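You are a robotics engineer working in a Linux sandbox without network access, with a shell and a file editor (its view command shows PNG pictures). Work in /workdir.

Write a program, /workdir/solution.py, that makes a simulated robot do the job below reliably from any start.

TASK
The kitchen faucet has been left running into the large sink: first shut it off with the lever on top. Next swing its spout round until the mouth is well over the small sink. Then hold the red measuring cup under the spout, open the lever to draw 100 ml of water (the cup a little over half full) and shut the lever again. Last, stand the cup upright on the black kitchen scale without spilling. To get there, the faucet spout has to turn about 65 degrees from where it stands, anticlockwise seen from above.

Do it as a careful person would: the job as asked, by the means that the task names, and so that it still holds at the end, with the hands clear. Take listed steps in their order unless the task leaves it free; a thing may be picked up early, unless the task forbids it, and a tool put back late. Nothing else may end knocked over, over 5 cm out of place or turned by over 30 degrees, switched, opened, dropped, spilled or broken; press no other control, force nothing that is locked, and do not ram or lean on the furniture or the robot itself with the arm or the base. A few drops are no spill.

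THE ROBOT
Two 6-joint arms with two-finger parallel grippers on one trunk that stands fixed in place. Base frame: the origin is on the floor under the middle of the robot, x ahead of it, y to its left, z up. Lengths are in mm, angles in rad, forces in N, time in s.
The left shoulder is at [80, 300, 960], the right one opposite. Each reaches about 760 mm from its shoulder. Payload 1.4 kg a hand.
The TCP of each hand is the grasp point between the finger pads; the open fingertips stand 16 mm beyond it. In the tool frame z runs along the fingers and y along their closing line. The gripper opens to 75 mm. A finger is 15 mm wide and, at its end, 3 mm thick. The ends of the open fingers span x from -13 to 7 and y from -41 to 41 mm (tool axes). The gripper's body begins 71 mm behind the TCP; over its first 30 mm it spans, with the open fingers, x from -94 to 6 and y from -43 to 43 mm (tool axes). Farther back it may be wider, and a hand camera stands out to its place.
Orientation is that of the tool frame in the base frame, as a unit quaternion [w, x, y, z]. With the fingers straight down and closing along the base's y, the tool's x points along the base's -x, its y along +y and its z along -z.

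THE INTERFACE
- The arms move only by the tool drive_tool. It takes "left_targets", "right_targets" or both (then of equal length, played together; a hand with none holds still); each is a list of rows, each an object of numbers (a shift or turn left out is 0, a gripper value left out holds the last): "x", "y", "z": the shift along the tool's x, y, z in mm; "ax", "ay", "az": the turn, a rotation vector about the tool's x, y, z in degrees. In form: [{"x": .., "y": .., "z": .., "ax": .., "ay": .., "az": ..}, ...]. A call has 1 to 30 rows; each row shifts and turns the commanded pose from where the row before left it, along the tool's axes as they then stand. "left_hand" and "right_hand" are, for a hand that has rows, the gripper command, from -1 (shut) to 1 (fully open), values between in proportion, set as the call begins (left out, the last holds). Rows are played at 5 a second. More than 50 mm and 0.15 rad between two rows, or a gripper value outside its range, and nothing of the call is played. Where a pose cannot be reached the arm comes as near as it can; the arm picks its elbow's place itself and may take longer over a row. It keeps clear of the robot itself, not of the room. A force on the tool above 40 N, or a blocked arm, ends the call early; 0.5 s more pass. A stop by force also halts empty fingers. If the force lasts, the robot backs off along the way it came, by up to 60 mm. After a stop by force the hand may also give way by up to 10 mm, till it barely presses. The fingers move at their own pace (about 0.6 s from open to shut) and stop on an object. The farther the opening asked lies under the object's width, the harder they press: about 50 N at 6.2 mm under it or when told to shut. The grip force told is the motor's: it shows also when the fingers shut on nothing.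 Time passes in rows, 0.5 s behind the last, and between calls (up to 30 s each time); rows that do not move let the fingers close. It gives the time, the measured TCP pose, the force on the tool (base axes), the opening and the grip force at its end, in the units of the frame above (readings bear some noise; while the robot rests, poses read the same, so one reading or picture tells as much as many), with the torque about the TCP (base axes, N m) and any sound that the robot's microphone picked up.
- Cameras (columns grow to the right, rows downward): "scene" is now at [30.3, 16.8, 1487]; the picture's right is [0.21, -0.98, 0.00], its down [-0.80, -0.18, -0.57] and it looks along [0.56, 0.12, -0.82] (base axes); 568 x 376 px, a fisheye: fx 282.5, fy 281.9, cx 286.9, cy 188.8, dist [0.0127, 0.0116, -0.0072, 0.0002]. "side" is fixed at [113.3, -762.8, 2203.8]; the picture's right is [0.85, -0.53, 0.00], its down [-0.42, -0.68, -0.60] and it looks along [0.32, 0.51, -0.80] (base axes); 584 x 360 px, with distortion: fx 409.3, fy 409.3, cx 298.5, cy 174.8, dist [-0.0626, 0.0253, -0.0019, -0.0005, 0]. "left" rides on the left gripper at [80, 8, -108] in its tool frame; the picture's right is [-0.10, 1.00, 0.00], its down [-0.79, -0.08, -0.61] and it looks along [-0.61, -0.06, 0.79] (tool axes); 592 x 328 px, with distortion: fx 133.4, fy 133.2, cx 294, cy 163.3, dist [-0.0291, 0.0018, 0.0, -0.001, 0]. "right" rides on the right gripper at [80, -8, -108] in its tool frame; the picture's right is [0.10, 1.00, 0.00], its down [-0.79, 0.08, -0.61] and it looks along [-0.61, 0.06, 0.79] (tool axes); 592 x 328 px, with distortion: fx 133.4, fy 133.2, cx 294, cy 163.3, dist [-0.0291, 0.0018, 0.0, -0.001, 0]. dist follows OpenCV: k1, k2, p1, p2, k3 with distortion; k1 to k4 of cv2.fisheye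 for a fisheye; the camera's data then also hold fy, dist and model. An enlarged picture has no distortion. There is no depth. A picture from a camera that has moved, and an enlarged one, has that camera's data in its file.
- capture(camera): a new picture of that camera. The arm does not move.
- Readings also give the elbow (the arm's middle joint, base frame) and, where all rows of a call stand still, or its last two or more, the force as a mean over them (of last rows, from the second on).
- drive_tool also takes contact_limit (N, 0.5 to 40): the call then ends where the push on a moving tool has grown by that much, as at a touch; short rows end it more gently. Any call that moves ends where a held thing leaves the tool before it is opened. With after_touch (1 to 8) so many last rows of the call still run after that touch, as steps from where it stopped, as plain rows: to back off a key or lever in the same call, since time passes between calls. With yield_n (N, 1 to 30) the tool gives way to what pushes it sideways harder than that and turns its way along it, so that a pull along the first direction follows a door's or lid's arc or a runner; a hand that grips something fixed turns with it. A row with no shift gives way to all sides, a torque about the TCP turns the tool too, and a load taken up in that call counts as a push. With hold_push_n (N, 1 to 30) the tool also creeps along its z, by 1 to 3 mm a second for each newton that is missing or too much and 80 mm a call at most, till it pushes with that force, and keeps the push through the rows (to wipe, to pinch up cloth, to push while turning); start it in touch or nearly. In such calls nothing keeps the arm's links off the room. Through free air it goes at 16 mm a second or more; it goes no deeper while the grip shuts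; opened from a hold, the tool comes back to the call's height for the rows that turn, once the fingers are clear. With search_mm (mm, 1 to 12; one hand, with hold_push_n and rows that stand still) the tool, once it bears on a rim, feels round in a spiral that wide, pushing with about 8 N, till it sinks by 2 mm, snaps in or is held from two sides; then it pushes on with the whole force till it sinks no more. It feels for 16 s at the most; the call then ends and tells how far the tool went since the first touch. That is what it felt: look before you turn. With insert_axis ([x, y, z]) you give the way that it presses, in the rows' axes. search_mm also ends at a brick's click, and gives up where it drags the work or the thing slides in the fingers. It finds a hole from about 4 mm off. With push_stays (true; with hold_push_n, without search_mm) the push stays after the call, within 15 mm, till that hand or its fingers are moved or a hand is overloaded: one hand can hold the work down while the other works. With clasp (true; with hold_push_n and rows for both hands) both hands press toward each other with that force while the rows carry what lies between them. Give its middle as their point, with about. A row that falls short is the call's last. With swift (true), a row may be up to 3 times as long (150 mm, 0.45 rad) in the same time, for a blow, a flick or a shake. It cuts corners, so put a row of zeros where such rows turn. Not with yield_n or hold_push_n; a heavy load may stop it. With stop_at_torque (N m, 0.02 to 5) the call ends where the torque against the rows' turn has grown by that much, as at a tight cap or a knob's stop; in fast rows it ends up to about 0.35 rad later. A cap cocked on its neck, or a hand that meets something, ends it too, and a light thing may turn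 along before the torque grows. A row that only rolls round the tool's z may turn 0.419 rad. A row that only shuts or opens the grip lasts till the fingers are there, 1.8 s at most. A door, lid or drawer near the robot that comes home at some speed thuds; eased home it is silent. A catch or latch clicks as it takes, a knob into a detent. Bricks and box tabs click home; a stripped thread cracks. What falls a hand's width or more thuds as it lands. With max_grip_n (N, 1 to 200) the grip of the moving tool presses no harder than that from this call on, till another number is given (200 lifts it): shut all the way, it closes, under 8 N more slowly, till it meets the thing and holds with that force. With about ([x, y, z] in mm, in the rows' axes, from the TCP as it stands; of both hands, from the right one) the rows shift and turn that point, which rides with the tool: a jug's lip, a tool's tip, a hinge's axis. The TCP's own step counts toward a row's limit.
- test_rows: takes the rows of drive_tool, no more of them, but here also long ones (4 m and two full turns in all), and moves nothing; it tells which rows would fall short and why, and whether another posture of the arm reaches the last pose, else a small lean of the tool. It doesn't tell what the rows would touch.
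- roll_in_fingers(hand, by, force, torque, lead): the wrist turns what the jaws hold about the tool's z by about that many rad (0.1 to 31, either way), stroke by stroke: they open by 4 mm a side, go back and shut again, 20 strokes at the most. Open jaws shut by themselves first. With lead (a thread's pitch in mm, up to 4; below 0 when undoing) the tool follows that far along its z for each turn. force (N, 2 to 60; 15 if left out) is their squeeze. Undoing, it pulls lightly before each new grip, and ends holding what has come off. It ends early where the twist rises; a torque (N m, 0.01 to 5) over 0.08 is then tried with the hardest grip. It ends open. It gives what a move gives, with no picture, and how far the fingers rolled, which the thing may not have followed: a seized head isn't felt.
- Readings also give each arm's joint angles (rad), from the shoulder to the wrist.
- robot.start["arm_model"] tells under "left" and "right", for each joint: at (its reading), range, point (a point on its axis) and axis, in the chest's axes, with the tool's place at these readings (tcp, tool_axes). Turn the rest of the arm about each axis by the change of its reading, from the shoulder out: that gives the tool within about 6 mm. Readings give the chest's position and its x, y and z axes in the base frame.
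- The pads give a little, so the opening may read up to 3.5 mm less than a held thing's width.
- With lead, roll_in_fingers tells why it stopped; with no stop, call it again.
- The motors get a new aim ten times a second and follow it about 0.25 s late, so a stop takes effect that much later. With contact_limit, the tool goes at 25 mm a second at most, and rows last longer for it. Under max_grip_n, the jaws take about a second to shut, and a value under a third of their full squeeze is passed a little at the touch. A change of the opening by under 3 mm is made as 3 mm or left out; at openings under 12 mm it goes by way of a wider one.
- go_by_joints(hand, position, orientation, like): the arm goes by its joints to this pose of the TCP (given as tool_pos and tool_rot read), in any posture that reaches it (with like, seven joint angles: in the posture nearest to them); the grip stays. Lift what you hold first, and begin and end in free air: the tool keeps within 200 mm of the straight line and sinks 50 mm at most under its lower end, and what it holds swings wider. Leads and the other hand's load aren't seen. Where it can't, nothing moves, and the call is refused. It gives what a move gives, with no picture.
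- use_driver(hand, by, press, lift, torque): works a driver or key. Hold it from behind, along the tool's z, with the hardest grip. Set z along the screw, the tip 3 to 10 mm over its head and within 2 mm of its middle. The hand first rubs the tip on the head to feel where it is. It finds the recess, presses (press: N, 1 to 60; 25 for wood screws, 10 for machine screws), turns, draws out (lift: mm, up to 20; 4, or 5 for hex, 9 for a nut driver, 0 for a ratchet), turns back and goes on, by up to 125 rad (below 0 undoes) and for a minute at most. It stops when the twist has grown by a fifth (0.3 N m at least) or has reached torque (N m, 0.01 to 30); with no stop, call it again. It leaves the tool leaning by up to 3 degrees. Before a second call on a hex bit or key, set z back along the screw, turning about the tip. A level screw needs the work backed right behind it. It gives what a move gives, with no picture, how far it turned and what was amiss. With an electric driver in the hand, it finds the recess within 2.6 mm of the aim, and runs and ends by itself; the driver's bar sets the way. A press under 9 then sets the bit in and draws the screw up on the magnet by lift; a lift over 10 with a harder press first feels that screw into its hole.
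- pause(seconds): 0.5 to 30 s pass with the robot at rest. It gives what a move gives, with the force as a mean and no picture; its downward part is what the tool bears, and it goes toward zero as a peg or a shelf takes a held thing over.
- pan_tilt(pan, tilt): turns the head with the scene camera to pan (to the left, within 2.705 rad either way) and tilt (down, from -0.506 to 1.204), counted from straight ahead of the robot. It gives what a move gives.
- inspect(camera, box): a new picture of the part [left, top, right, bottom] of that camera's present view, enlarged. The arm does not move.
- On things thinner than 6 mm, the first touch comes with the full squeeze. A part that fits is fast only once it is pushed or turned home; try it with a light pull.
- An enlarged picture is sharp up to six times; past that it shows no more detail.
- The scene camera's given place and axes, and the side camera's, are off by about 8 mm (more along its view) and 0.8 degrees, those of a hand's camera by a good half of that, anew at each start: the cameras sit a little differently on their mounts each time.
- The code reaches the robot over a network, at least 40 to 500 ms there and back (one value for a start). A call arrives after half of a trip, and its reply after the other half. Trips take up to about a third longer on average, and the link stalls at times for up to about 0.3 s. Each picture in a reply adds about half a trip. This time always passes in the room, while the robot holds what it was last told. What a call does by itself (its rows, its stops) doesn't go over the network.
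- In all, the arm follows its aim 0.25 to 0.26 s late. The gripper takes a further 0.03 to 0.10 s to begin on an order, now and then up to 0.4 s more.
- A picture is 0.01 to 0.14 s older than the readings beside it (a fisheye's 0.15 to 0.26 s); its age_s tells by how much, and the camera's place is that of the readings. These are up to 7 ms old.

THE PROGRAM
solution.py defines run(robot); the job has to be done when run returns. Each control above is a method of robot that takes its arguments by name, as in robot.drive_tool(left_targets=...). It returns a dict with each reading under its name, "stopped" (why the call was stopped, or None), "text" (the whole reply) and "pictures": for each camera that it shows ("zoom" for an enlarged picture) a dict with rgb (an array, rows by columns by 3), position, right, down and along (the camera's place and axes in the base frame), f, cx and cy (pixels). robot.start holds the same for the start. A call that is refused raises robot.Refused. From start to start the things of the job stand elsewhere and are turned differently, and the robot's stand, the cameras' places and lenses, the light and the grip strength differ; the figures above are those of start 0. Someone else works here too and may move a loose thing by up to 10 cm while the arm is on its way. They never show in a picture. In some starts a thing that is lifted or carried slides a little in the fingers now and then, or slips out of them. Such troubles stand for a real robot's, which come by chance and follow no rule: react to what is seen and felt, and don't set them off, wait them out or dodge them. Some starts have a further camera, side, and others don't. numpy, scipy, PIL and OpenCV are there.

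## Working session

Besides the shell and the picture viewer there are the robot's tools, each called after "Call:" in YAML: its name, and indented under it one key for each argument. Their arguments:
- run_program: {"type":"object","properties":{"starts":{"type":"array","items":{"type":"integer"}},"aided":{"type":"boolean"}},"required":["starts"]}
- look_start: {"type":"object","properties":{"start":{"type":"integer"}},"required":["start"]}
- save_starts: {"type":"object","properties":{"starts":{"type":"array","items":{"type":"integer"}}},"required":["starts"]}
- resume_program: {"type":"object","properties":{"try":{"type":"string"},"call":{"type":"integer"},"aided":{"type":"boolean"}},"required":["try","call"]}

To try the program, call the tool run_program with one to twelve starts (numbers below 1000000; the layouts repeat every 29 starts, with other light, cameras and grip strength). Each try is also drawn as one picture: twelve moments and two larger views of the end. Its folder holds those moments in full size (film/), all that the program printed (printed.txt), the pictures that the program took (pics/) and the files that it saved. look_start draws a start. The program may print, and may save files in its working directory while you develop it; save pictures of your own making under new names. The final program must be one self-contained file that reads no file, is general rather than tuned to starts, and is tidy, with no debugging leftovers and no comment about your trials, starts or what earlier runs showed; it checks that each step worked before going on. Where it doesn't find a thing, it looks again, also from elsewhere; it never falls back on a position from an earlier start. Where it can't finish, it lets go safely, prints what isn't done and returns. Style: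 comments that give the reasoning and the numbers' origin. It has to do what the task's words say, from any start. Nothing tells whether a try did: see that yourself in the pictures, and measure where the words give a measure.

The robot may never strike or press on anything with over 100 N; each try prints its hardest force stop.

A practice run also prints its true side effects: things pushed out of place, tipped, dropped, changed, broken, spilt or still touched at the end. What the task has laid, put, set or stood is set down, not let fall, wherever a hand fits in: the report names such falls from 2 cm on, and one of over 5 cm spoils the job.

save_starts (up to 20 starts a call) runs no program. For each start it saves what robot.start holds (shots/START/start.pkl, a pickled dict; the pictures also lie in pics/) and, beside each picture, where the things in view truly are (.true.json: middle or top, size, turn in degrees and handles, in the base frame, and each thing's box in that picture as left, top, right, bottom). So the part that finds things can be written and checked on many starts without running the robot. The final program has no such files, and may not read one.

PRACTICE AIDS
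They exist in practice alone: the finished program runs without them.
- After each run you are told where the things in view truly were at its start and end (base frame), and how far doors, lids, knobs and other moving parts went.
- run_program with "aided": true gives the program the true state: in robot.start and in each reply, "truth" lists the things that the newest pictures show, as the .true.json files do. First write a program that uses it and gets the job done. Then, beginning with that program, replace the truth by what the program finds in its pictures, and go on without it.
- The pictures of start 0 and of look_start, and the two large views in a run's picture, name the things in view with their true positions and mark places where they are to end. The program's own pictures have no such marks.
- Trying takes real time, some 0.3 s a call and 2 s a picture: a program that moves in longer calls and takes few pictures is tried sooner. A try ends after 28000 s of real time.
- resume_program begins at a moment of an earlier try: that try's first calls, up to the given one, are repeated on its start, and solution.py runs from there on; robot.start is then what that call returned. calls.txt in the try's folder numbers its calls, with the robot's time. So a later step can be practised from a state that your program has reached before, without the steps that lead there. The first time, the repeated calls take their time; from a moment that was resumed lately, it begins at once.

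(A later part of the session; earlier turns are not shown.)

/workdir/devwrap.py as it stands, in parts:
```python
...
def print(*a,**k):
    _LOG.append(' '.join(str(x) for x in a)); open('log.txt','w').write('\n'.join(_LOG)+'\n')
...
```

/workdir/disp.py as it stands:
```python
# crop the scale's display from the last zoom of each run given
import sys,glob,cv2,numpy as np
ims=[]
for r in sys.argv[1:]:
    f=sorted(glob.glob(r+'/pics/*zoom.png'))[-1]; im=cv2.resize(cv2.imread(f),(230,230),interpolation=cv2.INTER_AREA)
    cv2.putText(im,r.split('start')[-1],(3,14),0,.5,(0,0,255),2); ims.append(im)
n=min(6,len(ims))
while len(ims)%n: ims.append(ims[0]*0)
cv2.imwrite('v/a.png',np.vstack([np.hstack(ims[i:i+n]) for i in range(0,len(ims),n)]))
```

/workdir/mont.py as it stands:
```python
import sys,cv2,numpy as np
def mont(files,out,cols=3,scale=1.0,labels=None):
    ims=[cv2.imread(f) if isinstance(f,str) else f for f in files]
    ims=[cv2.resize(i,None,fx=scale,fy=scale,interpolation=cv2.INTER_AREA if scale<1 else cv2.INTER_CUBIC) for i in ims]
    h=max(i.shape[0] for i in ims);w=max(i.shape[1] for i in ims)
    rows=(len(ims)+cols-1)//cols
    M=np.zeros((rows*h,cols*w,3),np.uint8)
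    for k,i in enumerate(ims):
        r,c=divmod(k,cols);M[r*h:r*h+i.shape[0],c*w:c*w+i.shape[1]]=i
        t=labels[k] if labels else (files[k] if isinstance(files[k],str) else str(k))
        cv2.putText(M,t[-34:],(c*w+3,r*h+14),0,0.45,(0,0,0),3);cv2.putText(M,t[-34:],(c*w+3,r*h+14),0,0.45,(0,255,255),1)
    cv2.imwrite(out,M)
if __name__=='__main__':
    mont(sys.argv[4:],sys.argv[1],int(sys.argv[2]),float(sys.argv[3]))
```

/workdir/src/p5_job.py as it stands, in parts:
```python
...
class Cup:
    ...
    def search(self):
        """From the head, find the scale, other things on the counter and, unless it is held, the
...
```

Call:
run_program:
  starts: [62,63,64,66,67,68,70,72,74,76,78,81]
  aided: true

```text
start 62: the program ran to its end; ended at 272 s after 259 calls; force stops 0; side effects: none; picture: runs/025_start62/film.png
truly, at the start (base frame, mm): faucet lever middle [789.0, 250.0, 1071.0], turned to 20.0 degrees (shut 0.0, open 32.0); faucet spout middle [693.0, 291.0, 1029.0], turned to -22.0 degrees (shut -22.0, open 62.0); measuring cup middle [407.0, -208.0, 949.0], turned 54.0 degrees; kitchen scale pan top [479.0, -380.0, 928.0], turned -90.0 degrees; kitchen scale tare button middle [375.0, -435.0, 929.0], slid to -0.0 (shut 0.0, open 2.0); kitchen scale middle [461.0, -380.0, 919.0], turned -90.0 degrees; lime peel middle [435.0, -817.0, 923.0], turned 15.0 degrees
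truly, at the end (base frame, mm): faucet lever middle [782.0, 250.0, 1064.0], turned to 0.0 degrees (shut 0.0, open 32.0); faucet spout middle [714.0, 176.0, 1029.0], turned to 42.4 degrees (shut -22.0, open 62.0); measuring cup middle [479.0, -381.0, 967.0], turned 27.0 degrees; kitchen scale pan top [479.0, -380.0, 928.0], turned -90.0 degrees; kitchen scale tare button middle [375.0, -435.0, 929.0], slid to -0.0 (shut 0.0, open 2.0); kitchen scale middle [461.0, -380.0, 919.0], turned -90.0 degrees; lime peel middle [435.0, -817.0, 923.0], turned 15.0 degrees
truly, parts that move: faucet lever turns from 0 (shut) to 32 (open) degrees: 20 at the start, -0 to 20 on the way, 0 at the end; faucet spout turns from -22 (shut) to 62 (open) degrees: -22 at the start, -22 to 42.4 on the way, 42.4 at the end; kitchen scale tare button slides from 0 (shut) to 2 (open) mm: -0 at the start, -0 to -0 on the way, -0 at the end; blind vane seventeen turns from 0 (shut) to 70 (open) degrees: 0 at the start, 0 to 0 on the way, 0 at the end; blind vane eighteen turns from 0 (shut) to 70 (open) degrees: 0 at the start, 0 to 0 on the way, 0 at the end; blind vane sixteen turns from 0 (shut) to 70 (open) degrees: 0 at the start, 0 to 0 on the way, 0 at the end; sponge drawer slides from 0 (shut) to 390 (open) mm: 0 at the start, 0 to 0 on the way, 0 at the end; disposal switch turns from 0 (shut) to 36 (open) degrees: -0 at the start, -0 to -0 on the way, -0 at the end
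put back; the cup holds 22 ml; the cup holds 57 ml; the cup holds 97 ml; done: the cup stands on the scale with about 97 ml; calls 257 270.4

start 63: the program ran to its end; ended at 252 s after 222 calls; force stops 0; side effects: none; picture: runs/025_start63/film.png
truly, at the start (base frame, mm): faucet lever middle [789.0, 250.0, 1071.0], turned to 20.0 degrees (shut 0.0, open 32.0); faucet spout middle [693.0, 291.0, 1029.0], turned to -22.0 degrees (shut -22.0, open 62.0); measuring cup middle [521.0, -224.0, 949.0], turned 143.0 degrees; kitchen scale pan top [655.0, -380.0, 928.0], turned -90.0 degrees; kitchen scale tare button middle [551.0, -435.0, 929.0], slid to -0.0 (shut 0.0, open 2.0); lime peel middle [435.0, -817.0, 923.0], turned 15.0 degrees; kitchen scale middle [637.0, -380.0, 919.0], turned -90.0 degrees; dessert plate middle [435.0, -850.0, 920.0], turned 0.0 degrees; orange peel middle [409.0, -865.0, 923.0], turned 14.0 degrees
truly, at the end (base frame, mm): faucet lever middle [782.0, 250.0, 1064.0], turned to 0.0 degrees (shut 0.0, open 32.0); faucet spout middle [714.0, 176.0, 1029.0], turned to 42.3 degrees (shut -22.0, open 62.0); measuring cup middle [655.0, -381.0, 967.0], turned 134.0 degrees; kitchen scale pan top [655.0, -380.0, 928.0], turned -90.0 degrees; kitchen scale tare button middle [551.0, -435.0, 929.0], slid to -0.0 (shut 0.0, open 2.0); kitchen scale middle [637.0, -380.0, 919.0], turned -90.0 degrees; lime peel middle [435.0, -817.0, 923.0], turned 15.0 degrees
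truly, parts that move: faucet lever turns from 0 (shut) to 32 (open) degrees: 20 at the start, -0 to 20 on the way, 0 at the end; faucet spout turns from -22 (shut) to 62 (open) degrees: -22 at the start, -22 to 42.3 on the way, 42.3 at the end; kitchen scale tare button slides from 0 (shut) to 2 (open) mm: -0 at the start, -0 to -0 on the way, -0 at the end; blind vane seventeen turns from 0 (shut) to 70 (open) degrees: 0 at the start, 0 to 0 on the way, 0 at the end; blind vane eighteen turns from 0 (shut) to 70 (open) degrees: 0 at the start, 0 to 0 on the way, 0 at the end; blind vane sixteen turns from 0 (shut) to 70 (open) degrees: 0 at the start, 0 to 0 on the way, 0 at the end; sponge drawer slides from 0 (shut) to 390 (open) mm: 0 at the start, 0 to 0 on the way, 0 at the end; disposal switch turns from 0 (shut) to 36 (open) degrees: -0 at the start, -0 to -0 on the way, -0 at the end
the cup holds 30 ml; the cup holds 78 ml; the cup holds 107 ml; done: the cup stands on the scale with about 107 ml; calls 220 250.0

start 64: the program ran to its end; ended at 135 s after 115 calls; force stops 0; side effects: measure tipped; picture: runs/025_start64/film.png
truly, at the start (base frame, mm): faucet lever middle [789.0, 250.0, 1071.0], turned to 20.0 degrees (shut 0.0, open 32.0); faucet spout middle [693.0, 291.0, 1029.0], turned to -22.0 degrees (shut -22.0, open 62.0); measuring cup middle [679.0, -206.0, 949.0], turned 127.0 degrees; kitchen scale pan top [644.0, -380.0, 928.0], turned -90.0 degrees; kitchen scale tare button middle [540.0, -435.0, 929.0], slid to -0.0 (shut 0.0, open 2.0); kitchen scale middle [626.0, -380.0, 919.0], turned -90.0 degrees; lime peel middle [435.0, -817.0, 923.0], turned 15.0 degrees; dessert plate middle [435.0, -850.0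, 920.0], turned 0.0 degrees; orange peel middle [409.0, -865.0, 923.0], turned 14.0 degrees
truly, at the end (base frame, mm): faucet lever middle [782.0, 250.0, 1064.0], turned to 0.0 degrees (shut 0.0, open 32.0); faucet spout middle [716.0, 174.0, 1029.0], turned to 43.7 degrees (shut -22.0, open 62.0); measuring cup middle [549.0, -173.0, 939.0], turned 94.0 degrees; kitchen scale pan top [644.0, -380.0, 928.0], turned -90.0 degrees; kitchen scale tare button middle [540.0, -435.0, 929.0], slid to -0.0 (shut 0.0, open 2.0); sponge middle [785.0, 610.0, 925.0]; kitchen scale middle [626.0, -380.0, 919.0], turned -90.0 degrees
truly, parts that move: faucet lever turns from 0 (shut) to 32 (open) degrees: 20 at the start, 0 to 20 on the way, 0 at the end; faucet spout turns from -22 (shut) to 62 (open) degrees: -22 at the start, -22 to 43.7 on the way, 43.7 at the end; kitchen scale tare button slides from 0 (shut) to 2 (open) mm: -0 at the start, -0 to -0 on the way, -0 at the end; blind vane seventeen turns from 0 (shut) to 70 (open) degrees: 0 at the start, 0 to 0 on the way, 0 at the end; blind vane eighteen turns from 0 (shut) to 70 (open) degrees: 0 at the start, 0 to 0 on the way, 0 at the end; blind vane sixteen turns from 0 (shut) to 70 (open) degrees: 0 at the start, 0 to 0 on the way, 0 at the end; blind vane fifteen turns from 0 (shut) to 70 (open) degrees: 0 at the start, 0 to 0 on the way, 0 at the end; disposal switch turns from 0 (shut) to 36 (open) degrees: -0 at the start, -0 to -0 on the way, -0 at the end
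trouble: Trouble("the red cup isn't found standing"); trouble: Trouble("the red cup isn't found standing"); trouble: Trouble("the red cup isn't found standing"); trouble: Trouble("the red cup isn't found standing"); put back; not done: draw 100 ml and stand the cup on the scale; calls 113 133.0

start 66: the program ran to its end; ended at 279 s after 215 calls; force stops 0; side effects: none; picture: runs/025_start66/film.png
truly, at the start (base frame, mm): faucet lever middle [789.0, 250.0, 1071.0], turned to 20.0 degrees (shut 0.0, open 32.0); faucet spout middle [693.0, 291.0, 1029.0], turned to -22.0 degrees (shut -22.0, open 62.0); measuring cup middle [629.0, -184.0, 949.0], turned -179.0 degrees; kitchen scale pan top [605.0, -380.0, 928.0], turned -90.0 degrees; kitchen scale tare button middle [501.0, -435.0, 929.0], slid to -0.0 (shut 0.0, open 2.0); kitchen scale middle [587.0, -380.0, 919.0], turned -90.0 degrees; lime peel middle [435.0, -817.0, 923.0], turned 15.0 degrees
truly, at the end (base frame, mm): faucet lever middle [782.0, 250.0, 1064.0], turned to -0.0 degrees (shut 0.0, open 32.0); faucet spout middle [715.0, 174.0, 1029.0], turned to 43.5 degrees (shut -22.0, open 62.0); measuring cup middle [603.0, -381.0, 967.0], turned 161.0 degrees; kitchen scale pan top [605.0, -380.0, 928.0], turned -90.0 degrees; kitchen scale tare button middle [501.0, -435.0, 929.0], slid to -0.0 (shut 0.0, open 2.0); kitchen scale middle [587.0, -380.0, 919.0], turned -90.0 degrees
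truly, parts that move: faucet lever turns from 0 (shut) to 32 (open) degrees: 20 at the start, -0 to 20.1 on the way, -0 at the end; faucet spout turns from -22 (shut) to 62 (open) degrees: -22 at the start, -22 to 43.5 on the way, 43.5 at the end; kitchen scale tare button slides from 0 (shut) to 2 (open) mm: -0 at the start, -0 to -0 on the way, -0 at the end; blind vane seventeen turns from 0 (shut) to 70 (open) degrees: 0 at the start, 0 to 0 on the way, 0 at the end; blind vane eighteen turns from 0 (shut) to 70 (open) degrees: 0 at the start, 0 to 0 on the way, 0 at the end; blind vane sixteen turns from 0 (shut) to 70 (open) degrees: 0 at the start, 0 to 0 on the way, 0 at the end; sponge drawer slides from 0 (shut) to 390 (open) mm: 0 at the start, 0 to 0 on the way, 0 at the end; disposal switch turns from 0 (shut) to 36 (open) degrees: -0 at the start, -0 to -0 on the way, -0 at the end
the cup holds 32 ml; the cup holds 70 ml; the cup holds 100 ml; done: the cup stands on the scale with about 100 ml; calls 213 276.3

start 67: the program ran to its end; ended at 241 s after 208 calls; force stops 0; side effects: none; picture: runs/025_start67/film.png
truly, at the start (base frame, mm): faucet lever middle [839.0, 250.0, 1071.0], turned to 20.0 degrees (shut 0.0, open 32.0); faucet spout middle [743.0, 291.0, 1029.0], turned to -22.0 degrees (shut -22.0, open 62.0); measuring cup middle [489.0, -246.0, 949.0], turned -84.0 degrees; kitchen scale pan top [618.0, -503.0, 928.0], turned -90.0 degrees; kitchen scale tare button middle [514.0, -558.0, 929.0], slid to -0.0 (shut 0.0, open 2.0); kitchen scale middle [600.0, -503.0, 919.0], turned -90.0 degrees; sponge drawer middle [592.0, -415.0, 675.0], slid to 0.0 (shut 0.0, open 390.0)
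truly, at the end (base frame, mm): faucet lever middle [832.0, 250.0, 1064.0], turned to 0.0 degrees (shut 0.0, open 32.0); faucet spout middle [763.0, 177.0, 1029.0], turned to 42.0 degrees (shut -22.0, open 62.0); measuring cup middle [616.0, -505.0, 967.0], turned -111.0 degrees; kitchen scale pan top [618.0, -503.0, 928.0], turned -90.0 degrees; kitchen scale tare button middle [514.0, -558.0, 929.0], slid to -0.0 (shut 0.0, open 2.0); kitchen scale middle [600.0, -503.0, 919.0], turned -90.0 degrees
truly, parts that move: faucet lever turns from 0 (shut) to 32 (open) degrees: 20 at the start, -0 to 20 on the way, 0 at the end; faucet spout turns from -22 (shut) to 62 (open) degrees: -22 at the start, -22 to 42 on the way, 42 at the end; kitchen scale tare button slides from 0 (shut) to 2 (open) mm: -0 at the start, -0 to -0 on the way, -0 at the end; sponge drawer slides from 0 (shut) to 390 (open) mm: 0 at the start, 0 to 0 on the way, 0 at the end; blind vane seventeen turns from 0 (shut) to 70 (open) degrees: 0 at the start, 0 to 0 on the way, 0 at the end; blind vane eighteen turns from 0 (shut) to 70 (open) degrees: 0 at the start, 0 to 0 on the way, 0 at the end; blind vane sixteen turns from 0 (shut) to 70 (open) degrees: 0 at the start, 0 to 0 on the way, 0 at the end; disposal switch turns from 0 (shut) to 36 (open) degrees: -0 at the start, -0 to -0 on the way, -0 at the end
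the cup holds 45 ml; the cup holds 82 ml; the cup holds 102 ml; done: the cup stands on the scale with about 102 ml; calls 206 239.0

start 68: the program ran to its end; ended at 267 s after 221 calls; force stops 0; side effects: none; picture: runs/025_start68/film.png
truly, at the start (base frame, mm): faucet lever middle [789.0, 250.0, 1071.0], turned to 20.0 degrees (shut 0.0, open 32.0); faucet spout middle [693.0, 291.0, 1029.0], turned to -22.0 degrees (shut -22.0, open 62.0); measuring cup middle [472.0, -284.0, 949.0], turned 16.0 degrees; kitchen scale pan top [568.0, -438.0, 928.0], turned -90.0 degrees; kitchen scale tare button middle [464.0, -493.0, 929.0], slid to -0.0 (shut 0.0, open 2.0); kitchen scale middle [550.0, -438.0, 919.0], turned -90.0 degrees; lime peel middle [435.0, -817.0, 923.0], turned 15.0 degrees
truly, at the end (base frame, mm): faucet lever middle [782.0, 250.0, 1064.0], turned to 0.0 degrees (shut 0.0, open 32.0); faucet spout middle [715.0, 175.0, 1029.0], turned to 43.2 degrees (shut -22.0, open 62.0); measuring cup middle [567.0, -436.0, 967.0], turned -8.0 degrees; kitchen scale pan top [568.0, -438.0, 928.0], turned -90.0 degrees; kitchen scale tare button middle [464.0, -493.0, 929.0], slid to -0.0 (shut 0.0, open 2.0); kitchen scale middle [550.0, -438.0, 919.0], turned -90.0 degrees; lime peel middle [435.0, -817.0, 923.0], turned 15.0 degrees
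truly, parts that move: faucet lever turns from 0 (shut) to 32 (open) degrees: 20 at the start, -0 to 20 on the way, 0 at the end; faucet spout turns from -22 (shut) to 62 (open) degrees: -22 at the start, -22 to 43.2 on the way, 43.2 at the end; kitchen scale tare button slides from 0 (shut) to 2 (open) mm: -0 at the start, -0 to -0 on the way, -0 at the end; blind vane seventeen turns from 0 (shut) to 70 (open) degrees: 0 at the start, 0 to 0 on the way, 0 at the end; blind vane eighteen turns from 0 (shut) to 70 (open) degrees: 0 at the start, 0 to 0 on the way, 0 at the end; blind vane sixteen turns from 0 (shut) to 70 (open) degrees: 0 at the start, 0 to 0 on the way, 0 at the end; sponge drawer slides from 0 (shut) to 390 (open) mm: 0 at the start, 0 to 0 on the way, 0 at the end; disposal switch turns from 0 (shut) to 36 (open) degrees: -0 at the start, -0 to -0 on the way, -0 at the end
the cup holds 26 ml; the cup holds 91 ml; the cup holds 100 ml; done: the cup stands on the scale with about 100 ml; calls 219 264.9

start 70: the program ran to its end; ended at 319 s after 231 calls; force stops 0; side effects: none; picture: runs/025_start70/film.png
truly, at the start (base frame, mm): faucet lever middle [789.0, 250.0, 1071.0], turned to 20.0 degrees (shut 0.0, open 32.0); faucet spout middle [693.0, 291.0, 1029.0], turned to -22.0 degrees (shut -22.0, open 62.0); measuring cup middle [490.0, -228.0, 949.0], turned 176.0 degrees; kitchen scale pan top [527.0, -380.0, 928.0], turned -90.0 degrees; kitchen scale tare button middle [423.0, -435.0, 929.0], slid to -0.0 (shut 0.0, open 2.0); kitchen scale middle [509.0, -380.0, 919.0], turned -90.0 degrees; lime peel middle [435.0, -817.0, 923.0], turned 15.0 degrees; dessert plate middle [435.0, -850.0, 920.0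], turned 0.0 degrees; orange peel middle [409.0, -865.0, 923.0], turned 14.0 degrees
truly, at the end (base frame, mm): faucet lever middle [782.0, 250.0, 1064.0], turned to 0.0 degrees (shut 0.0, open 32.0); faucet spout middle [715.0, 175.0, 1029.0], turned to 42.8 degrees (shut -22.0, open 62.0); measuring cup middle [523.0, -381.0, 967.0], turned 165.0 degrees; kitchen scale pan top [527.0, -380.0, 928.0], turned -90.0 degrees; kitchen scale tare button middle [423.0, -435.0, 929.0], slid to -0.0 (shut 0.0, open 2.0); kitchen scale middle [509.0, -380.0, 919.0], turned -90.0 degrees; lime peel middle [435.0, -817.0, 923.0], turned 15.0 degrees
truly, parts that move: faucet lever turns from 0 (shut) to 32 (open) degrees: 20 at the start, -0 to 20.1 on the way, 0 at the end; faucet spout turns from -22 (shut) to 62 (open) degrees: -22 at the start, -22 to 42.8 on the way, 42.8 at the end; kitchen scale tare button slides from 0 (shut) to 2 (open) mm: -0 at the start, -0 to -0 on the way, -0 at the end; blind vane seventeen turns from 0 (shut) to 70 (open) degrees: 0 at the start, 0 to 0 on the way, 0 at the end; blind vane eighteen turns from 0 (shut) to 70 (open) degrees: 0 at the start, 0 to 0 on the way, 0 at the end; blind vane sixteen turns from 0 (shut) to 70 (open) degrees: 0 at the start, 0 to 0 on the way, 0 at the end; blind vane nineteen turns from 0 (shut) to 70 (open) degrees: 0 at the start, 0 to 0 on the way, 0 at the end; sponge drawer slides from 0 (shut) to 390 (open) mm: 0 at the start, 0 to 0 on the way, 0 at the end
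the cup holds 27 ml; the cup holds 72 ml; the cup holds 100 ml; done: the cup stands on the scale with about 100 ml; calls 229 316.1

start 72: the program ran to its end; ended at 286 s after 215 calls; force stops 0; side effects: none; picture: runs/025_start72/film.png
truly, at the start (base frame, mm): faucet lever middle [789.0, 250.0, 1071.0], turned to 20.0 degrees (shut 0.0, open 32.0); faucet spout middle [693.0, 291.0, 1029.0], turned to -22.0 degrees (shut -22.0, open 62.0); measuring cup middle [518.0, -208.0, 949.0], turned -50.0 degrees; kitchen scale pan top [498.0, -380.0, 928.0], turned -90.0 degrees; kitchen scale tare button middle [394.0, -435.0, 929.0], slid to -0.0 (shut 0.0, open 2.0); kitchen scale middle [480.0, -380.0, 919.0], turned -90.0 degrees; lime peel middle [435.0, -817.0, 923.0], turned 15.0 degrees; dessert plate middle [435.0, -850.0, 920.0], turned 0.0 degrees; orange peel middle [409.0, -865.0, 923.0], turned 14.0 degrees
truly, at the end (base frame, mm): faucet lever middle [782.0, 250.0, 1064.0], turned to -0.0 degrees (shut 0.0, open 32.0); faucet spout middle [713.0, 177.0, 1029.0], turned to 41.6 degrees (shut -22.0, open 62.0); measuring cup middle [496.0, -381.0, 967.0], turned -71.0 degrees; kitchen scale pan top [498.0, -380.0, 928.0], turned -90.0 degrees; kitchen scale tare button middle [394.0, -435.0, 929.0], slid to -0.0 (shut 0.0, open 2.0); kitchen scale middle [480.0, -380.0, 919.0], turned -90.0 degrees; lime peel middle [435.0, -817.0, 923.0], turned 15.0 degrees
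truly, parts that move: faucet lever turns from 0 (shut) to 32 (open) degrees: 20 at the start, -0 to 20 on the way, -0 at the end; faucet spout turns from -22 (shut) to 62 (open) degrees: -22 at the start, -22 to 41.6 on the way, 41.6 at the end; kitchen scale tare button slides from 0 (shut) to 2 (open) mm: -0 at the start, -0 to -0 on the way, -0 at the end; blind vane seventeen turns from 0 (shut) to 70 (open) degrees: 0 at the start, 0 to 0 on the way, 0 at the end; blind vane eighteen turns from 0 (shut) to 70 (open) degrees: 0 at the start, 0 to 0 on the way, 0 at the end; blind vane sixteen turns from 0 (shut) to 70 (open) degrees: 0 at the start, 0 to 0 on the way, 0 at the end; blind vane nineteen turns from 0 (shut) to 70 (open) degrees: 0 at the start, 0 to 0 on the way, 0 at the end; sponge drawer slides from 0 (shut) to 390 (open) mm: 0 at the start, 0 to 0 on the way, 0 at the end
the cup holds 25 ml; the cup holds 77 ml; the cup holds 104 ml; done: the cup stands on the scale with about 104 ml; calls 213 283.0

start 74: the program ran to its end; ended at 244 s after 213 calls; force stops 0; side effects: none; picture: runs/025_start74/film.png
truly, at the start (base frame, mm): faucet lever middle [789.0, 250.0, 1071.0], turned to 20.0 degrees (shut 0.0, open 32.0); faucet spout middle [693.0, 291.0, 1029.0], turned to -22.0 degrees (shut -22.0, open 62.0); measuring cup middle [473.0, -256.0, 949.0], turned -177.0 degrees; kitchen scale pan top [648.0, -380.0, 928.0], turned -90.0 degrees; kitchen scale tare button middle [544.0, -435.0, 929.0], slid to -0.0 (shut 0.0, open 2.0); kitchen scale middle [630.0, -380.0, 919.0], turned -90.0 degrees; lime peel middle [435.0, -817.0, 923.0], turned 15.0 degrees
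truly, at the end (base frame, mm): faucet lever middle [782.0, 250.0, 1064.0], turned to 0.0 degrees (shut 0.0, open 32.0); faucet spout middle [714.0, 176.0, 1029.0], turned to 42.2 degrees (shut -22.0, open 62.0); measuring cup middle [646.0, -380.0, 967.0], turned 170.0 degrees; kitchen scale pan top [648.0, -380.0, 928.0], turned -90.0 degrees; kitchen scale tare button middle [544.0, -435.0, 929.0], slid to -0.0 (shut 0.0, open 2.0); kitchen scale middle [630.0, -380.0, 919.0], turned -90.0 degrees; lime peel middle [435.0, -817.0, 923.0], turned 15.0 degrees
truly, parts that move: faucet lever turns from 0 (shut) to 32 (open) degrees: 20 at the start, -0 to 20 on the way, 0 at the end; faucet spout turns from -22 (shut) to 62 (open) degrees: -22 at the start, -22 to 42.2 on the way, 42.2 at the end; kitchen scale tare button slides from 0 (shut) to 2 (open) mm: -0 at the start, -0 to -0 on the way, -0 at the end; blind vane seventeen turns from 0 (shut) to 70 (open) degrees: 0 at the start, 0 to 0 on the way, 0 at the end; blind vane sixteen turns from 0 (shut) to 70 (open) degrees: 0 at the start, 0 to 0 on the way, 0 at the end; blind vane eighteen turns from 0 (shut) to 70 (open) degrees: 0 at the start, 0 to 0 on the way, 0 at the end; sponge drawer slides from 0 (shut) to 390 (open) mm: 0 at the start, 0 to 0 on the way, 0 at the end; disposal switch turns from 0 (shut) to 36 (open) degrees: -0 at the start, -0 to -0 on the way, -0 at the end
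the cup holds 30 ml; the cup holds 81 ml; the cup holds 98 ml; done: the cup stands on the scale with about 98 ml; calls 211 242.1

start 76: the program ran to its end; ended at 221 s after 209 calls; force stops 0; side effects: none; picture: runs/025_start76/film.png
truly, at the start (base frame, mm): faucet lever middle [789.0, 200.0, 1071.0], turned to 20.0 degrees (shut 0.0, open 32.0); faucet spout middle [693.0, 241.0, 1029.0], turned to -22.0 degrees (shut -22.0, open 62.0); measuring cup middle [604.0, -350.0, 949.0], turned -7.0 degrees; kitchen scale pan top [568.0, -560.0, 928.0], turned -90.0 degrees; kitchen scale tare button middle [464.0, -615.0, 929.0], slid to -0.0 (shut 0.0, open 2.0); kitchen scale middle [550.0, -560.0, 919.0], turned -90.0 degrees
truly, at the end (base frame, mm): faucet lever middle [782.0, 200.0, 1064.0], turned to 0.0 degrees (shut 0.0, open 32.0); faucet spout middle [715.0, 125.0, 1029.0], turned to 43.0 degrees (shut -22.0, open 62.0); measuring cup middle [565.0, -561.0, 967.0], turned -29.0 degrees; kitchen scale pan top [568.0, -560.0, 928.0], turned -90.0 degrees; kitchen scale tare button middle [464.0, -615.0, 929.0], slid to -0.0 (shut 0.0, open 2.0); kitchen scale middle [550.0, -560.0, 919.0], turned -90.0 degrees
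truly, parts that move: faucet lever turns from 0 (shut) to 32 (open) degrees: 20 at the start, -0 to 20 on the way, 0 at the end; faucet spout turns from -22 (shut) to 62 (open) degrees: -22 at the start, -22 to 43 on the way, 43 at the end; kitchen scale tare button slides from 0 (shut) to 2 (open) mm: -0 at the start, -0 to -0 on the way, -0 at the end; blind vane seventeen turns from 0 (shut) to 70 (open) degrees: 0 at the start, 0 to 0 on the way, 0 at the end; blind vane eighteen turns from 0 (shut) to 70 (open) degrees: 0 at the start, 0 to 0 on the way, 0 at the end; blind vane sixteen turns from 0 (shut) to 70 (open) degrees: 0 at the start, 0 to 0 on the way, 0 at the end; blind vane nineteen turns from 0 (shut) to 70 (open) degrees: 0 at the start, 0 to 0 on the way, 0 at the end; sponge drawer slides from 0 (shut) to 390 (open) mm: 0 at the start, 0 to 0 on the way, 0 at the end
the cup holds 37 ml; the cup holds 73 ml; the cup holds 99 ml; done: the cup stands on the scale with about 99 ml; calls 207 220.1

start 78: the program ran to its end; ended at 330 s after 208 calls; force stops 0; side effects: none; picture: runs/025_start78/film.png
truly, at the start (base frame, mm): faucet lever middle [839.0, 250.0, 1071.0], turned to 20.0 degrees (shut 0.0, open 32.0); faucet spout middle [743.0, 291.0, 1029.0], turned to -22.0 degrees (shut -22.0, open 62.0); measuring cup middle [726.0, -234.0, 949.0], turned 106.0 degrees; kitchen scale pan top [680.0, -380.0, 928.0], turned -90.0 degrees; kitchen scale tare button middle [576.0, -435.0, 929.0], slid to -0.0 (shut 0.0, open 2.0); kitchen scale middle [662.0, -380.0, 919.0], turned -90.0 degrees; sponge drawer middle [592.0, -415.0, 675.0], slid to 0.0 (shut 0.0, open 390.0)
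truly, at the end (base frame, mm): faucet lever middle [832.0, 250.0, 1064.0], turned to 0.0 degrees (shut 0.0, open 32.0); faucet spout middle [764.0, 177.0, 1029.0], turned to 42.0 degrees (shut -22.0, open 62.0); measuring cup middle [676.0, -383.0, 967.0], turned 98.0 degrees; kitchen scale pan top [680.0, -380.0, 928.0], turned -90.0 degrees; kitchen scale tare button middle [576.0, -435.0, 929.0], slid to -0.0 (shut 0.0, open 2.0); kitchen scale middle [662.0, -380.0, 919.0], turned -90.0 degrees
truly, parts that move: faucet lever turns from 0 (shut) to 32 (open) degrees: 20 at the start, -0 to 20.2 on the way, 0 at the end; faucet spout turns from -22 (shut) to 62 (open) degrees: -22 at the start, -22 to 42 on the way, 42 at the end; kitchen scale tare button slides from 0 (shut) to 2 (open) mm: -0 at the start, -0 to -0 on the way, -0 at the end; sponge drawer slides from 0 (shut) to 390 (open) mm: 0 at the start, 0 to 0 on the way, 0 at the end; blind vane seventeen turns from 0 (shut) to 70 (open) degrees: 0 at the start, 0 to 0 on the way, 0 at the end; blind vane eighteen turns from 0 (shut) to 70 (open) degrees: 0 at the start, 0 to 0 on the way, 0 at the end; blind vane sixteen turns from 0 (shut) to 70 (open) degrees: 0 at the start, 0 to 0 on the way, 0 at the end; disposal switch turns from 0 (shut) to 36 (open) degrees: -0 at the start, -0 to -0 on the way, -0 at the end
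the cup holds 34 ml; the cup holds 77 ml; the cup holds 101 ml; done: the cup stands on the scale with about 101 ml; calls 206 326.7

start 81: the program ran to its end; ended at 227 s after 208 calls; force stops 0; side effects: none; picture: runs/025_start81/film.png
truly, at the start (base frame, mm): faucet lever middle [789.0, 250.0, 1071.0], turned to 20.0 degrees (shut 0.0, open 32.0); faucet spout middle [693.0, 291.0, 1029.0], turned to -22.0 degrees (shut -22.0, open 62.0); measuring cup middle [555.0, -215.0, 949.0], turned -168.0 degrees; kitchen scale pan top [568.0, -422.0, 928.0], turned -90.0 degrees; kitchen scale tare button middle [464.0, -477.0, 929.0], slid to -0.0 (shut 0.0, open 2.0); kitchen scale middle [550.0, -422.0, 919.0], turned -90.0 degrees; lime peel middle [435.0, -817.0, 923.0], turned 15.0 degrees; dessert plate middle [435.0, -850.0, 920.0], turned 0.0 degrees
truly, at the end (base frame, mm): faucet lever middle [782.0, 250.0, 1064.0], turned to -0.0 degrees (shut 0.0, open 32.0); faucet spout middle [714.0, 176.0, 1029.0], turned to 42.3 degrees (shut -22.0, open 62.0); measuring cup middle [567.0, -423.0, 967.0], turned 169.0 degrees; kitchen scale pan top [568.0, -422.0, 928.0], turned -90.0 degrees; kitchen scale tare button middle [464.0, -477.0, 929.0], slid to -0.0 (shut 0.0, open 2.0); kitchen scale middle [550.0, -422.0, 919.0], turned -90.0 degrees
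truly, parts that move: faucet lever turns from 0 (shut) to 32 (open) degrees: 20 at the start, -0 to 20 on the way, -0 at the end; faucet spout turns from -22 (shut) to 62 (open) degrees: -22 at the start, -22 to 42.3 on the way, 42.3 at the end; kitchen scale tare button slides from 0 (shut) to 2 (open) mm: -0 at the start, -0 to -0 on the way, -0 at the end; blind vane seventeen turns from 0 (shut) to 70 (open) degrees: 0 at the start, 0 to 0 on the way, 0 at the end; blind vane eighteen turns from 0 (shut) to 70 (open) degrees: 0 at the start, 0 to 0 on the way, 0 at the end; blind vane sixteen turns from 0 (shut) to 70 (open) degrees: 0 at the start, 0 to 0 on the way, 0 at the end; blind vane nineteen turns from 0 (shut) to 70 (open) degrees: 0 at the start, 0 to 0 on the way, 0 at the end; sponge drawer slides from 0 (shut) to 390 (open) mm: 0 at the start, 0 to 0 on the way, 0 at the end
the cup holds 31 ml; the cup holds 81 ml; the cup holds 105 ml; done: the cup stands on the scale with about 105 ml; calls 206 225.3
```

```bash
cd /workdir; grep -v "drive to" runs/025_start64/log.txt | cut -c1-190 | sed -n 8,40p; ls runs/025_start64/pics | sed -n '1,400p' | grep png | tail -75 | tr '\n' ' '; python3 disp.py $(ls -d runs/025* | grep -v start64)
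```

```text
 67.1 spout seen 45.0 true 43.7
 72.3 scale seen (array([-171., -630.,    0.]), 0) true [-169. -630.    9.]
 72.3 cup seen [-135.1 -450.9   18. ] true (array([-116., -456.,   39.]), 0)
 72.3 cup seen [-116.  -455.5    0. ] true (array([-116., -456.,   39.]), 0)
 72.3 yaw 8 straight 7 clutter 48 [  73.2 -514.2    0. ]
 76.6 cup tracked [-106.8 -453.5   -2.9] true (array([-116., -456.,   39.]), 0)
 82.6 cup tracked [-178.7 -440.     0.9] true (array([-179., -440.,   40.]), 1)
 88.4 scale seen (array([-171., -630.,    0.]), 0) true [-169. -630.    9.]
 88.4 cup seen None true (array([-246., -423.,   29.]), 86)
 92.1 scale seen (array([-171., -630.,    0.]), 0) true [-169. -630.    9.]
 92.1 cup seen None true (array([-246., -423.,   29.]), 86)
 96.7 scale seen None true [-169. -630.    9.]
 96.7 scale seen (array([-215., -586.,    0.]), -15) true [-169. -630.    9.]
 96.7 cup seen None true (array([-246., -423.,   29.]), 86)
trouble: Trouble("the red cup isn't found standing")
100.6 scale seen (array([-171., -630.,    0.]), 0) true [-169. -630.    9.]
100.6 cup seen None true (array([-246., -423.,   29.]), 86)
104.3 scale seen (array([-171., -630.,    0.]), 0) true [-169. -630.    9.]
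104.3 cup seen None true (array([-246., -423.,   29.]), 86)
108.8 scale seen None true [-169. -630.    9.]
108.8 scale seen (array([-211., -586.,    0.]), -15) true [-169. -630.    9.]
108.8 cup seen None true (array([-246., -423.,   29.]), 86)
trouble: Trouble("the red cup isn't found standing")
112.8 scale seen (array([-171., -630.,    0.]), 0) true [-169. -630.    9.]
112.8 cup seen None true (array([-246., -423.,   29.]), 86)
116.5 scale seen (array([-171., -630.,    0.]), 0) true [-169. -630.    9.]
116.5 cup seen None true (array([-246., -423.,   29.]), 86)
121.0 scale seen None true [-169. -630.    9.]
121.0 scale seen (array([-211., -590.,    0.]), -15) true [-169. -630.    9.]
121.0 cup seen None true (array([-246., -423.,   29.]), 86)
trouble: Trouble("the red cup isn't found standing")
124.9 scale seen (array([-171., -630.,    0.]), 0) true [-169. -630.    9.]
124.9 cup seen None true (array([-246., -423.,   29.]), 86)
000_left.png 000_right.png 000_scene.png 000_side.png 006_scene.png 007_left.png 008_zoom.png 009_right.png 010_zoom.png 012_left.png 013_zoom.png 015_left.png 016_zoom.png 018_left.png 019_zoom.png 022_left.png 023_zoom.png 026_left.png 027_zoom.png 046_left.png 047_zoom.png 048_left.png 049_zoom.png 053_scene.png 054_zoom.png 056_left.png 057_zoom.png 060_left.png 061_zoom.png 063_left.png 064_zoom.png 067_left.png 068_zoom.png 072_scene.png 073_zoom.png 077_scene.png 078_zoom.png 080_right.png 081_zoom.png 087_right.png 088_zoom.png 092_scene.png 093_zoom.png 095_scene.png 096_zoom.png 098_scene.png 099_zoom.png 101_scene.png 102_zoom.png 104_scene.png 105_zoom.png 107_scene.png 108_zoom.png 110_scene.png 111_zoom.png 113_scene.png 114_zoom.png 116_scene.png 117_zoom.png 119_scene.png 120_zoom.png 122_scene.png 123_zoom.png 125_scene.png 126_zoom.png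 127_scene.png 128_zoom.png 
```

View /workdir/v/a.png

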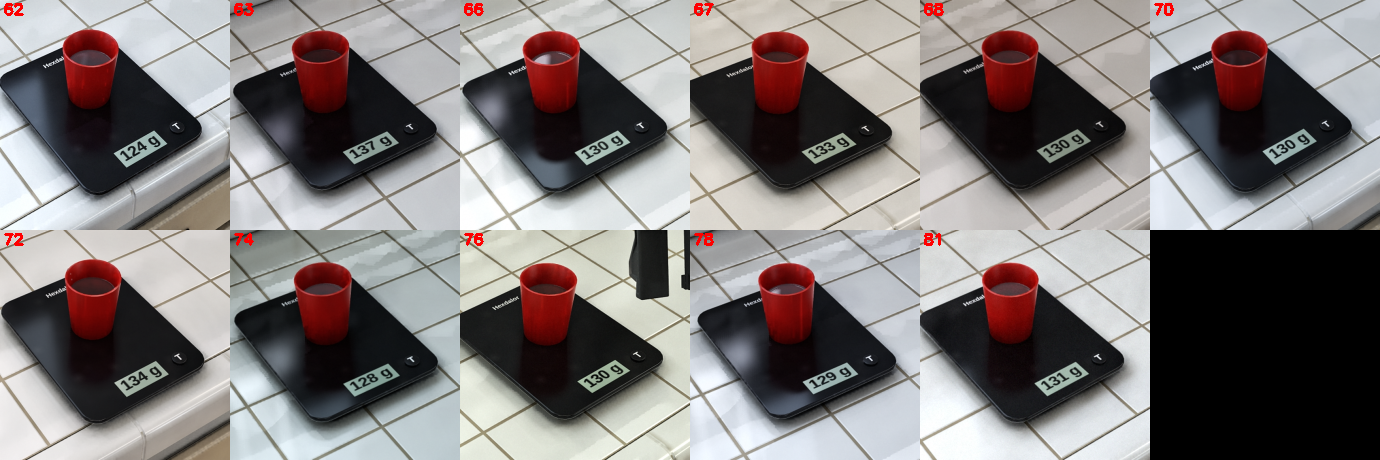

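```bash
cd /workdir && python3 mont.py v/a.png 2 1 runs/025_start64/pics/080_right.png runs/025_start64/pics/087_right.png runs/025_start64/pics/078_zoom.png runs/025_start64/pics/093_zoom.png; sed -n '76,92p' runs/025_start64/calls.txt | cut -c1-150
```

```text
76 82.8 s inspect
77 85.8 s drive_tool
78 88.4 s drive_tool
79 88.5 s capture
80 88.7 s inspect
81 92.1 s drive_tool
82 92.2 s capture
83 92.4 s inspect
84 96.7 s drive_tool
85 96.8 s capture
86 96.9 s inspect
87 100.6 s drive_tool
88 100.7 s capture
89 100.8 s inspect
90 104.3 s drive_tool
91 104.4 s capture
92 104.5 s inspect
```

View /workdir/v/a.png

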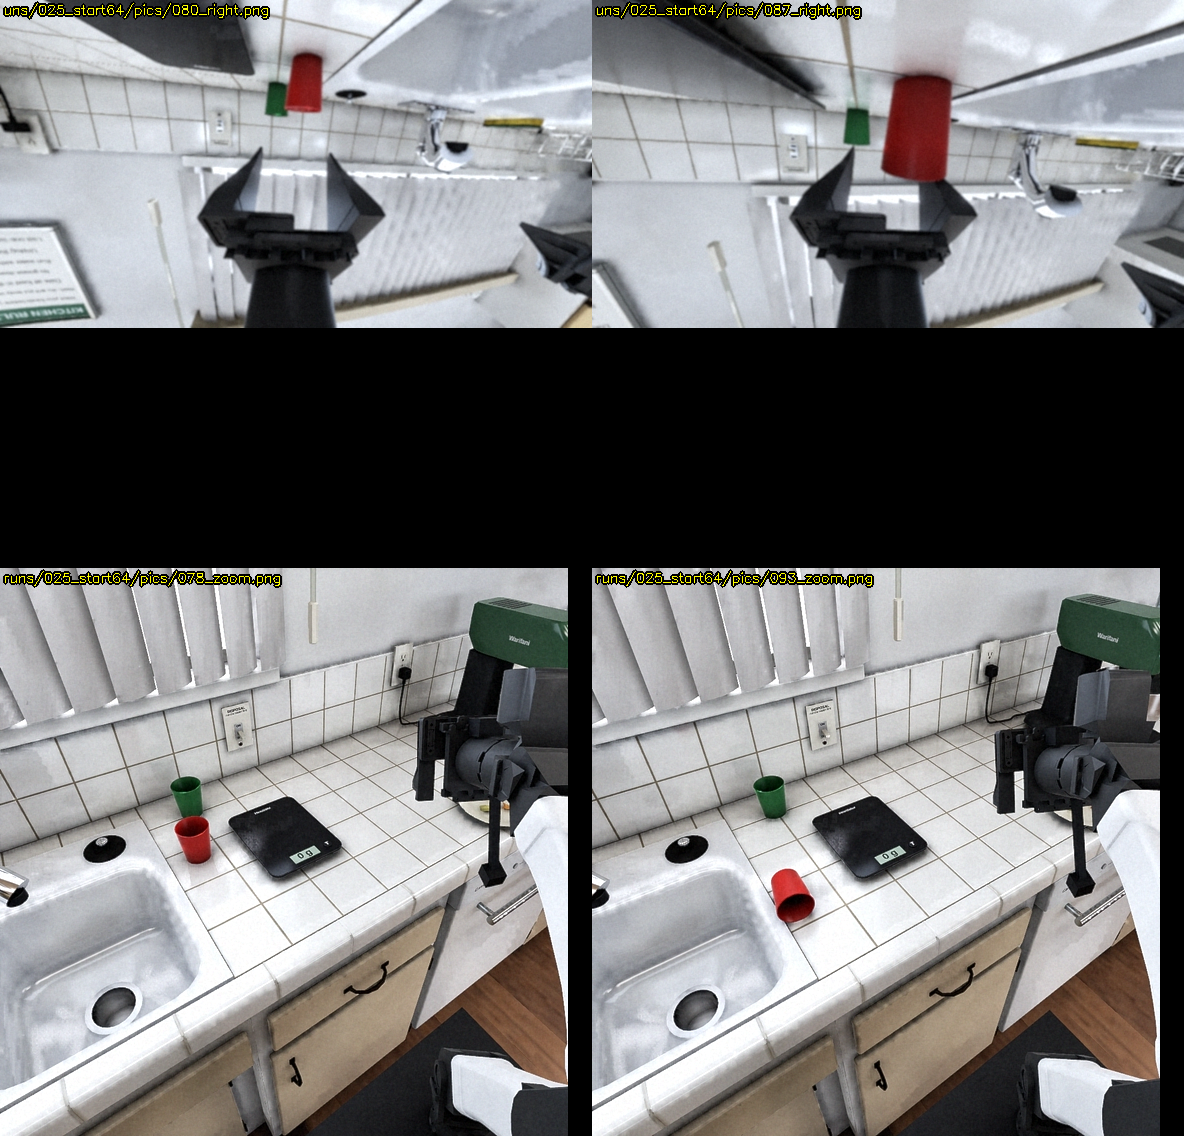

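```bash
cd /workdir && python3 - <<'EOF'
import glob,re,numpy as np
for f in sorted(glob.glob('runs/0[12]*/log.txt')):
    prev=None;n=0
    for l in open(f):
        if 'held foot' in l or 'grip right -1' in l: break
        m=re.search(r'(cup seen|cup tracked).*true \(array\(\[(.*?)\]\), (\d+)',l)
        if not m: continue
        p=np.array([float(x) for x in m.group(2).split(',')])
        n=0 if m.group(1)=='cup seen' else n+1
        if prev is not None and np.linalg.norm(p-prev)>8: print(f.split('/')[1],'look',n,'moved',p-prev,round(np.linalg.norm(p-prev)),'tilt',m.group(3))
        prev=p
EOF
```

```text
015_start24 look 2 moved [-22. -44.   0.] 49 tilt 0
016_start5 look 2 moved [-68.  -5.   0.] 68 tilt 0
017_start5 look 2 moved [-84. -10.   0.] 85 tilt 0
019_start12 look 2 moved [84. 37.  0.] 92 tilt 0
019_start14 look 2 moved [-60. -52.   0.] 79 tilt 0
023_start29 look 2 moved [-49. -13.   0.] 51 tilt 0
023_start51 look 2 moved [ 43. -55.   0.] 70 tilt 0
025_start64 look 2 moved [-63.  16.   1.] 65 tilt 1
025_start64 look 0 moved [-67.  17. -11.] 70 tilt 86
025_start68 look 2 moved [-73.  40.   0.] 83 tilt 0
025_start70 look 2 moved [58. -1.  0.] 58 tilt 0
```

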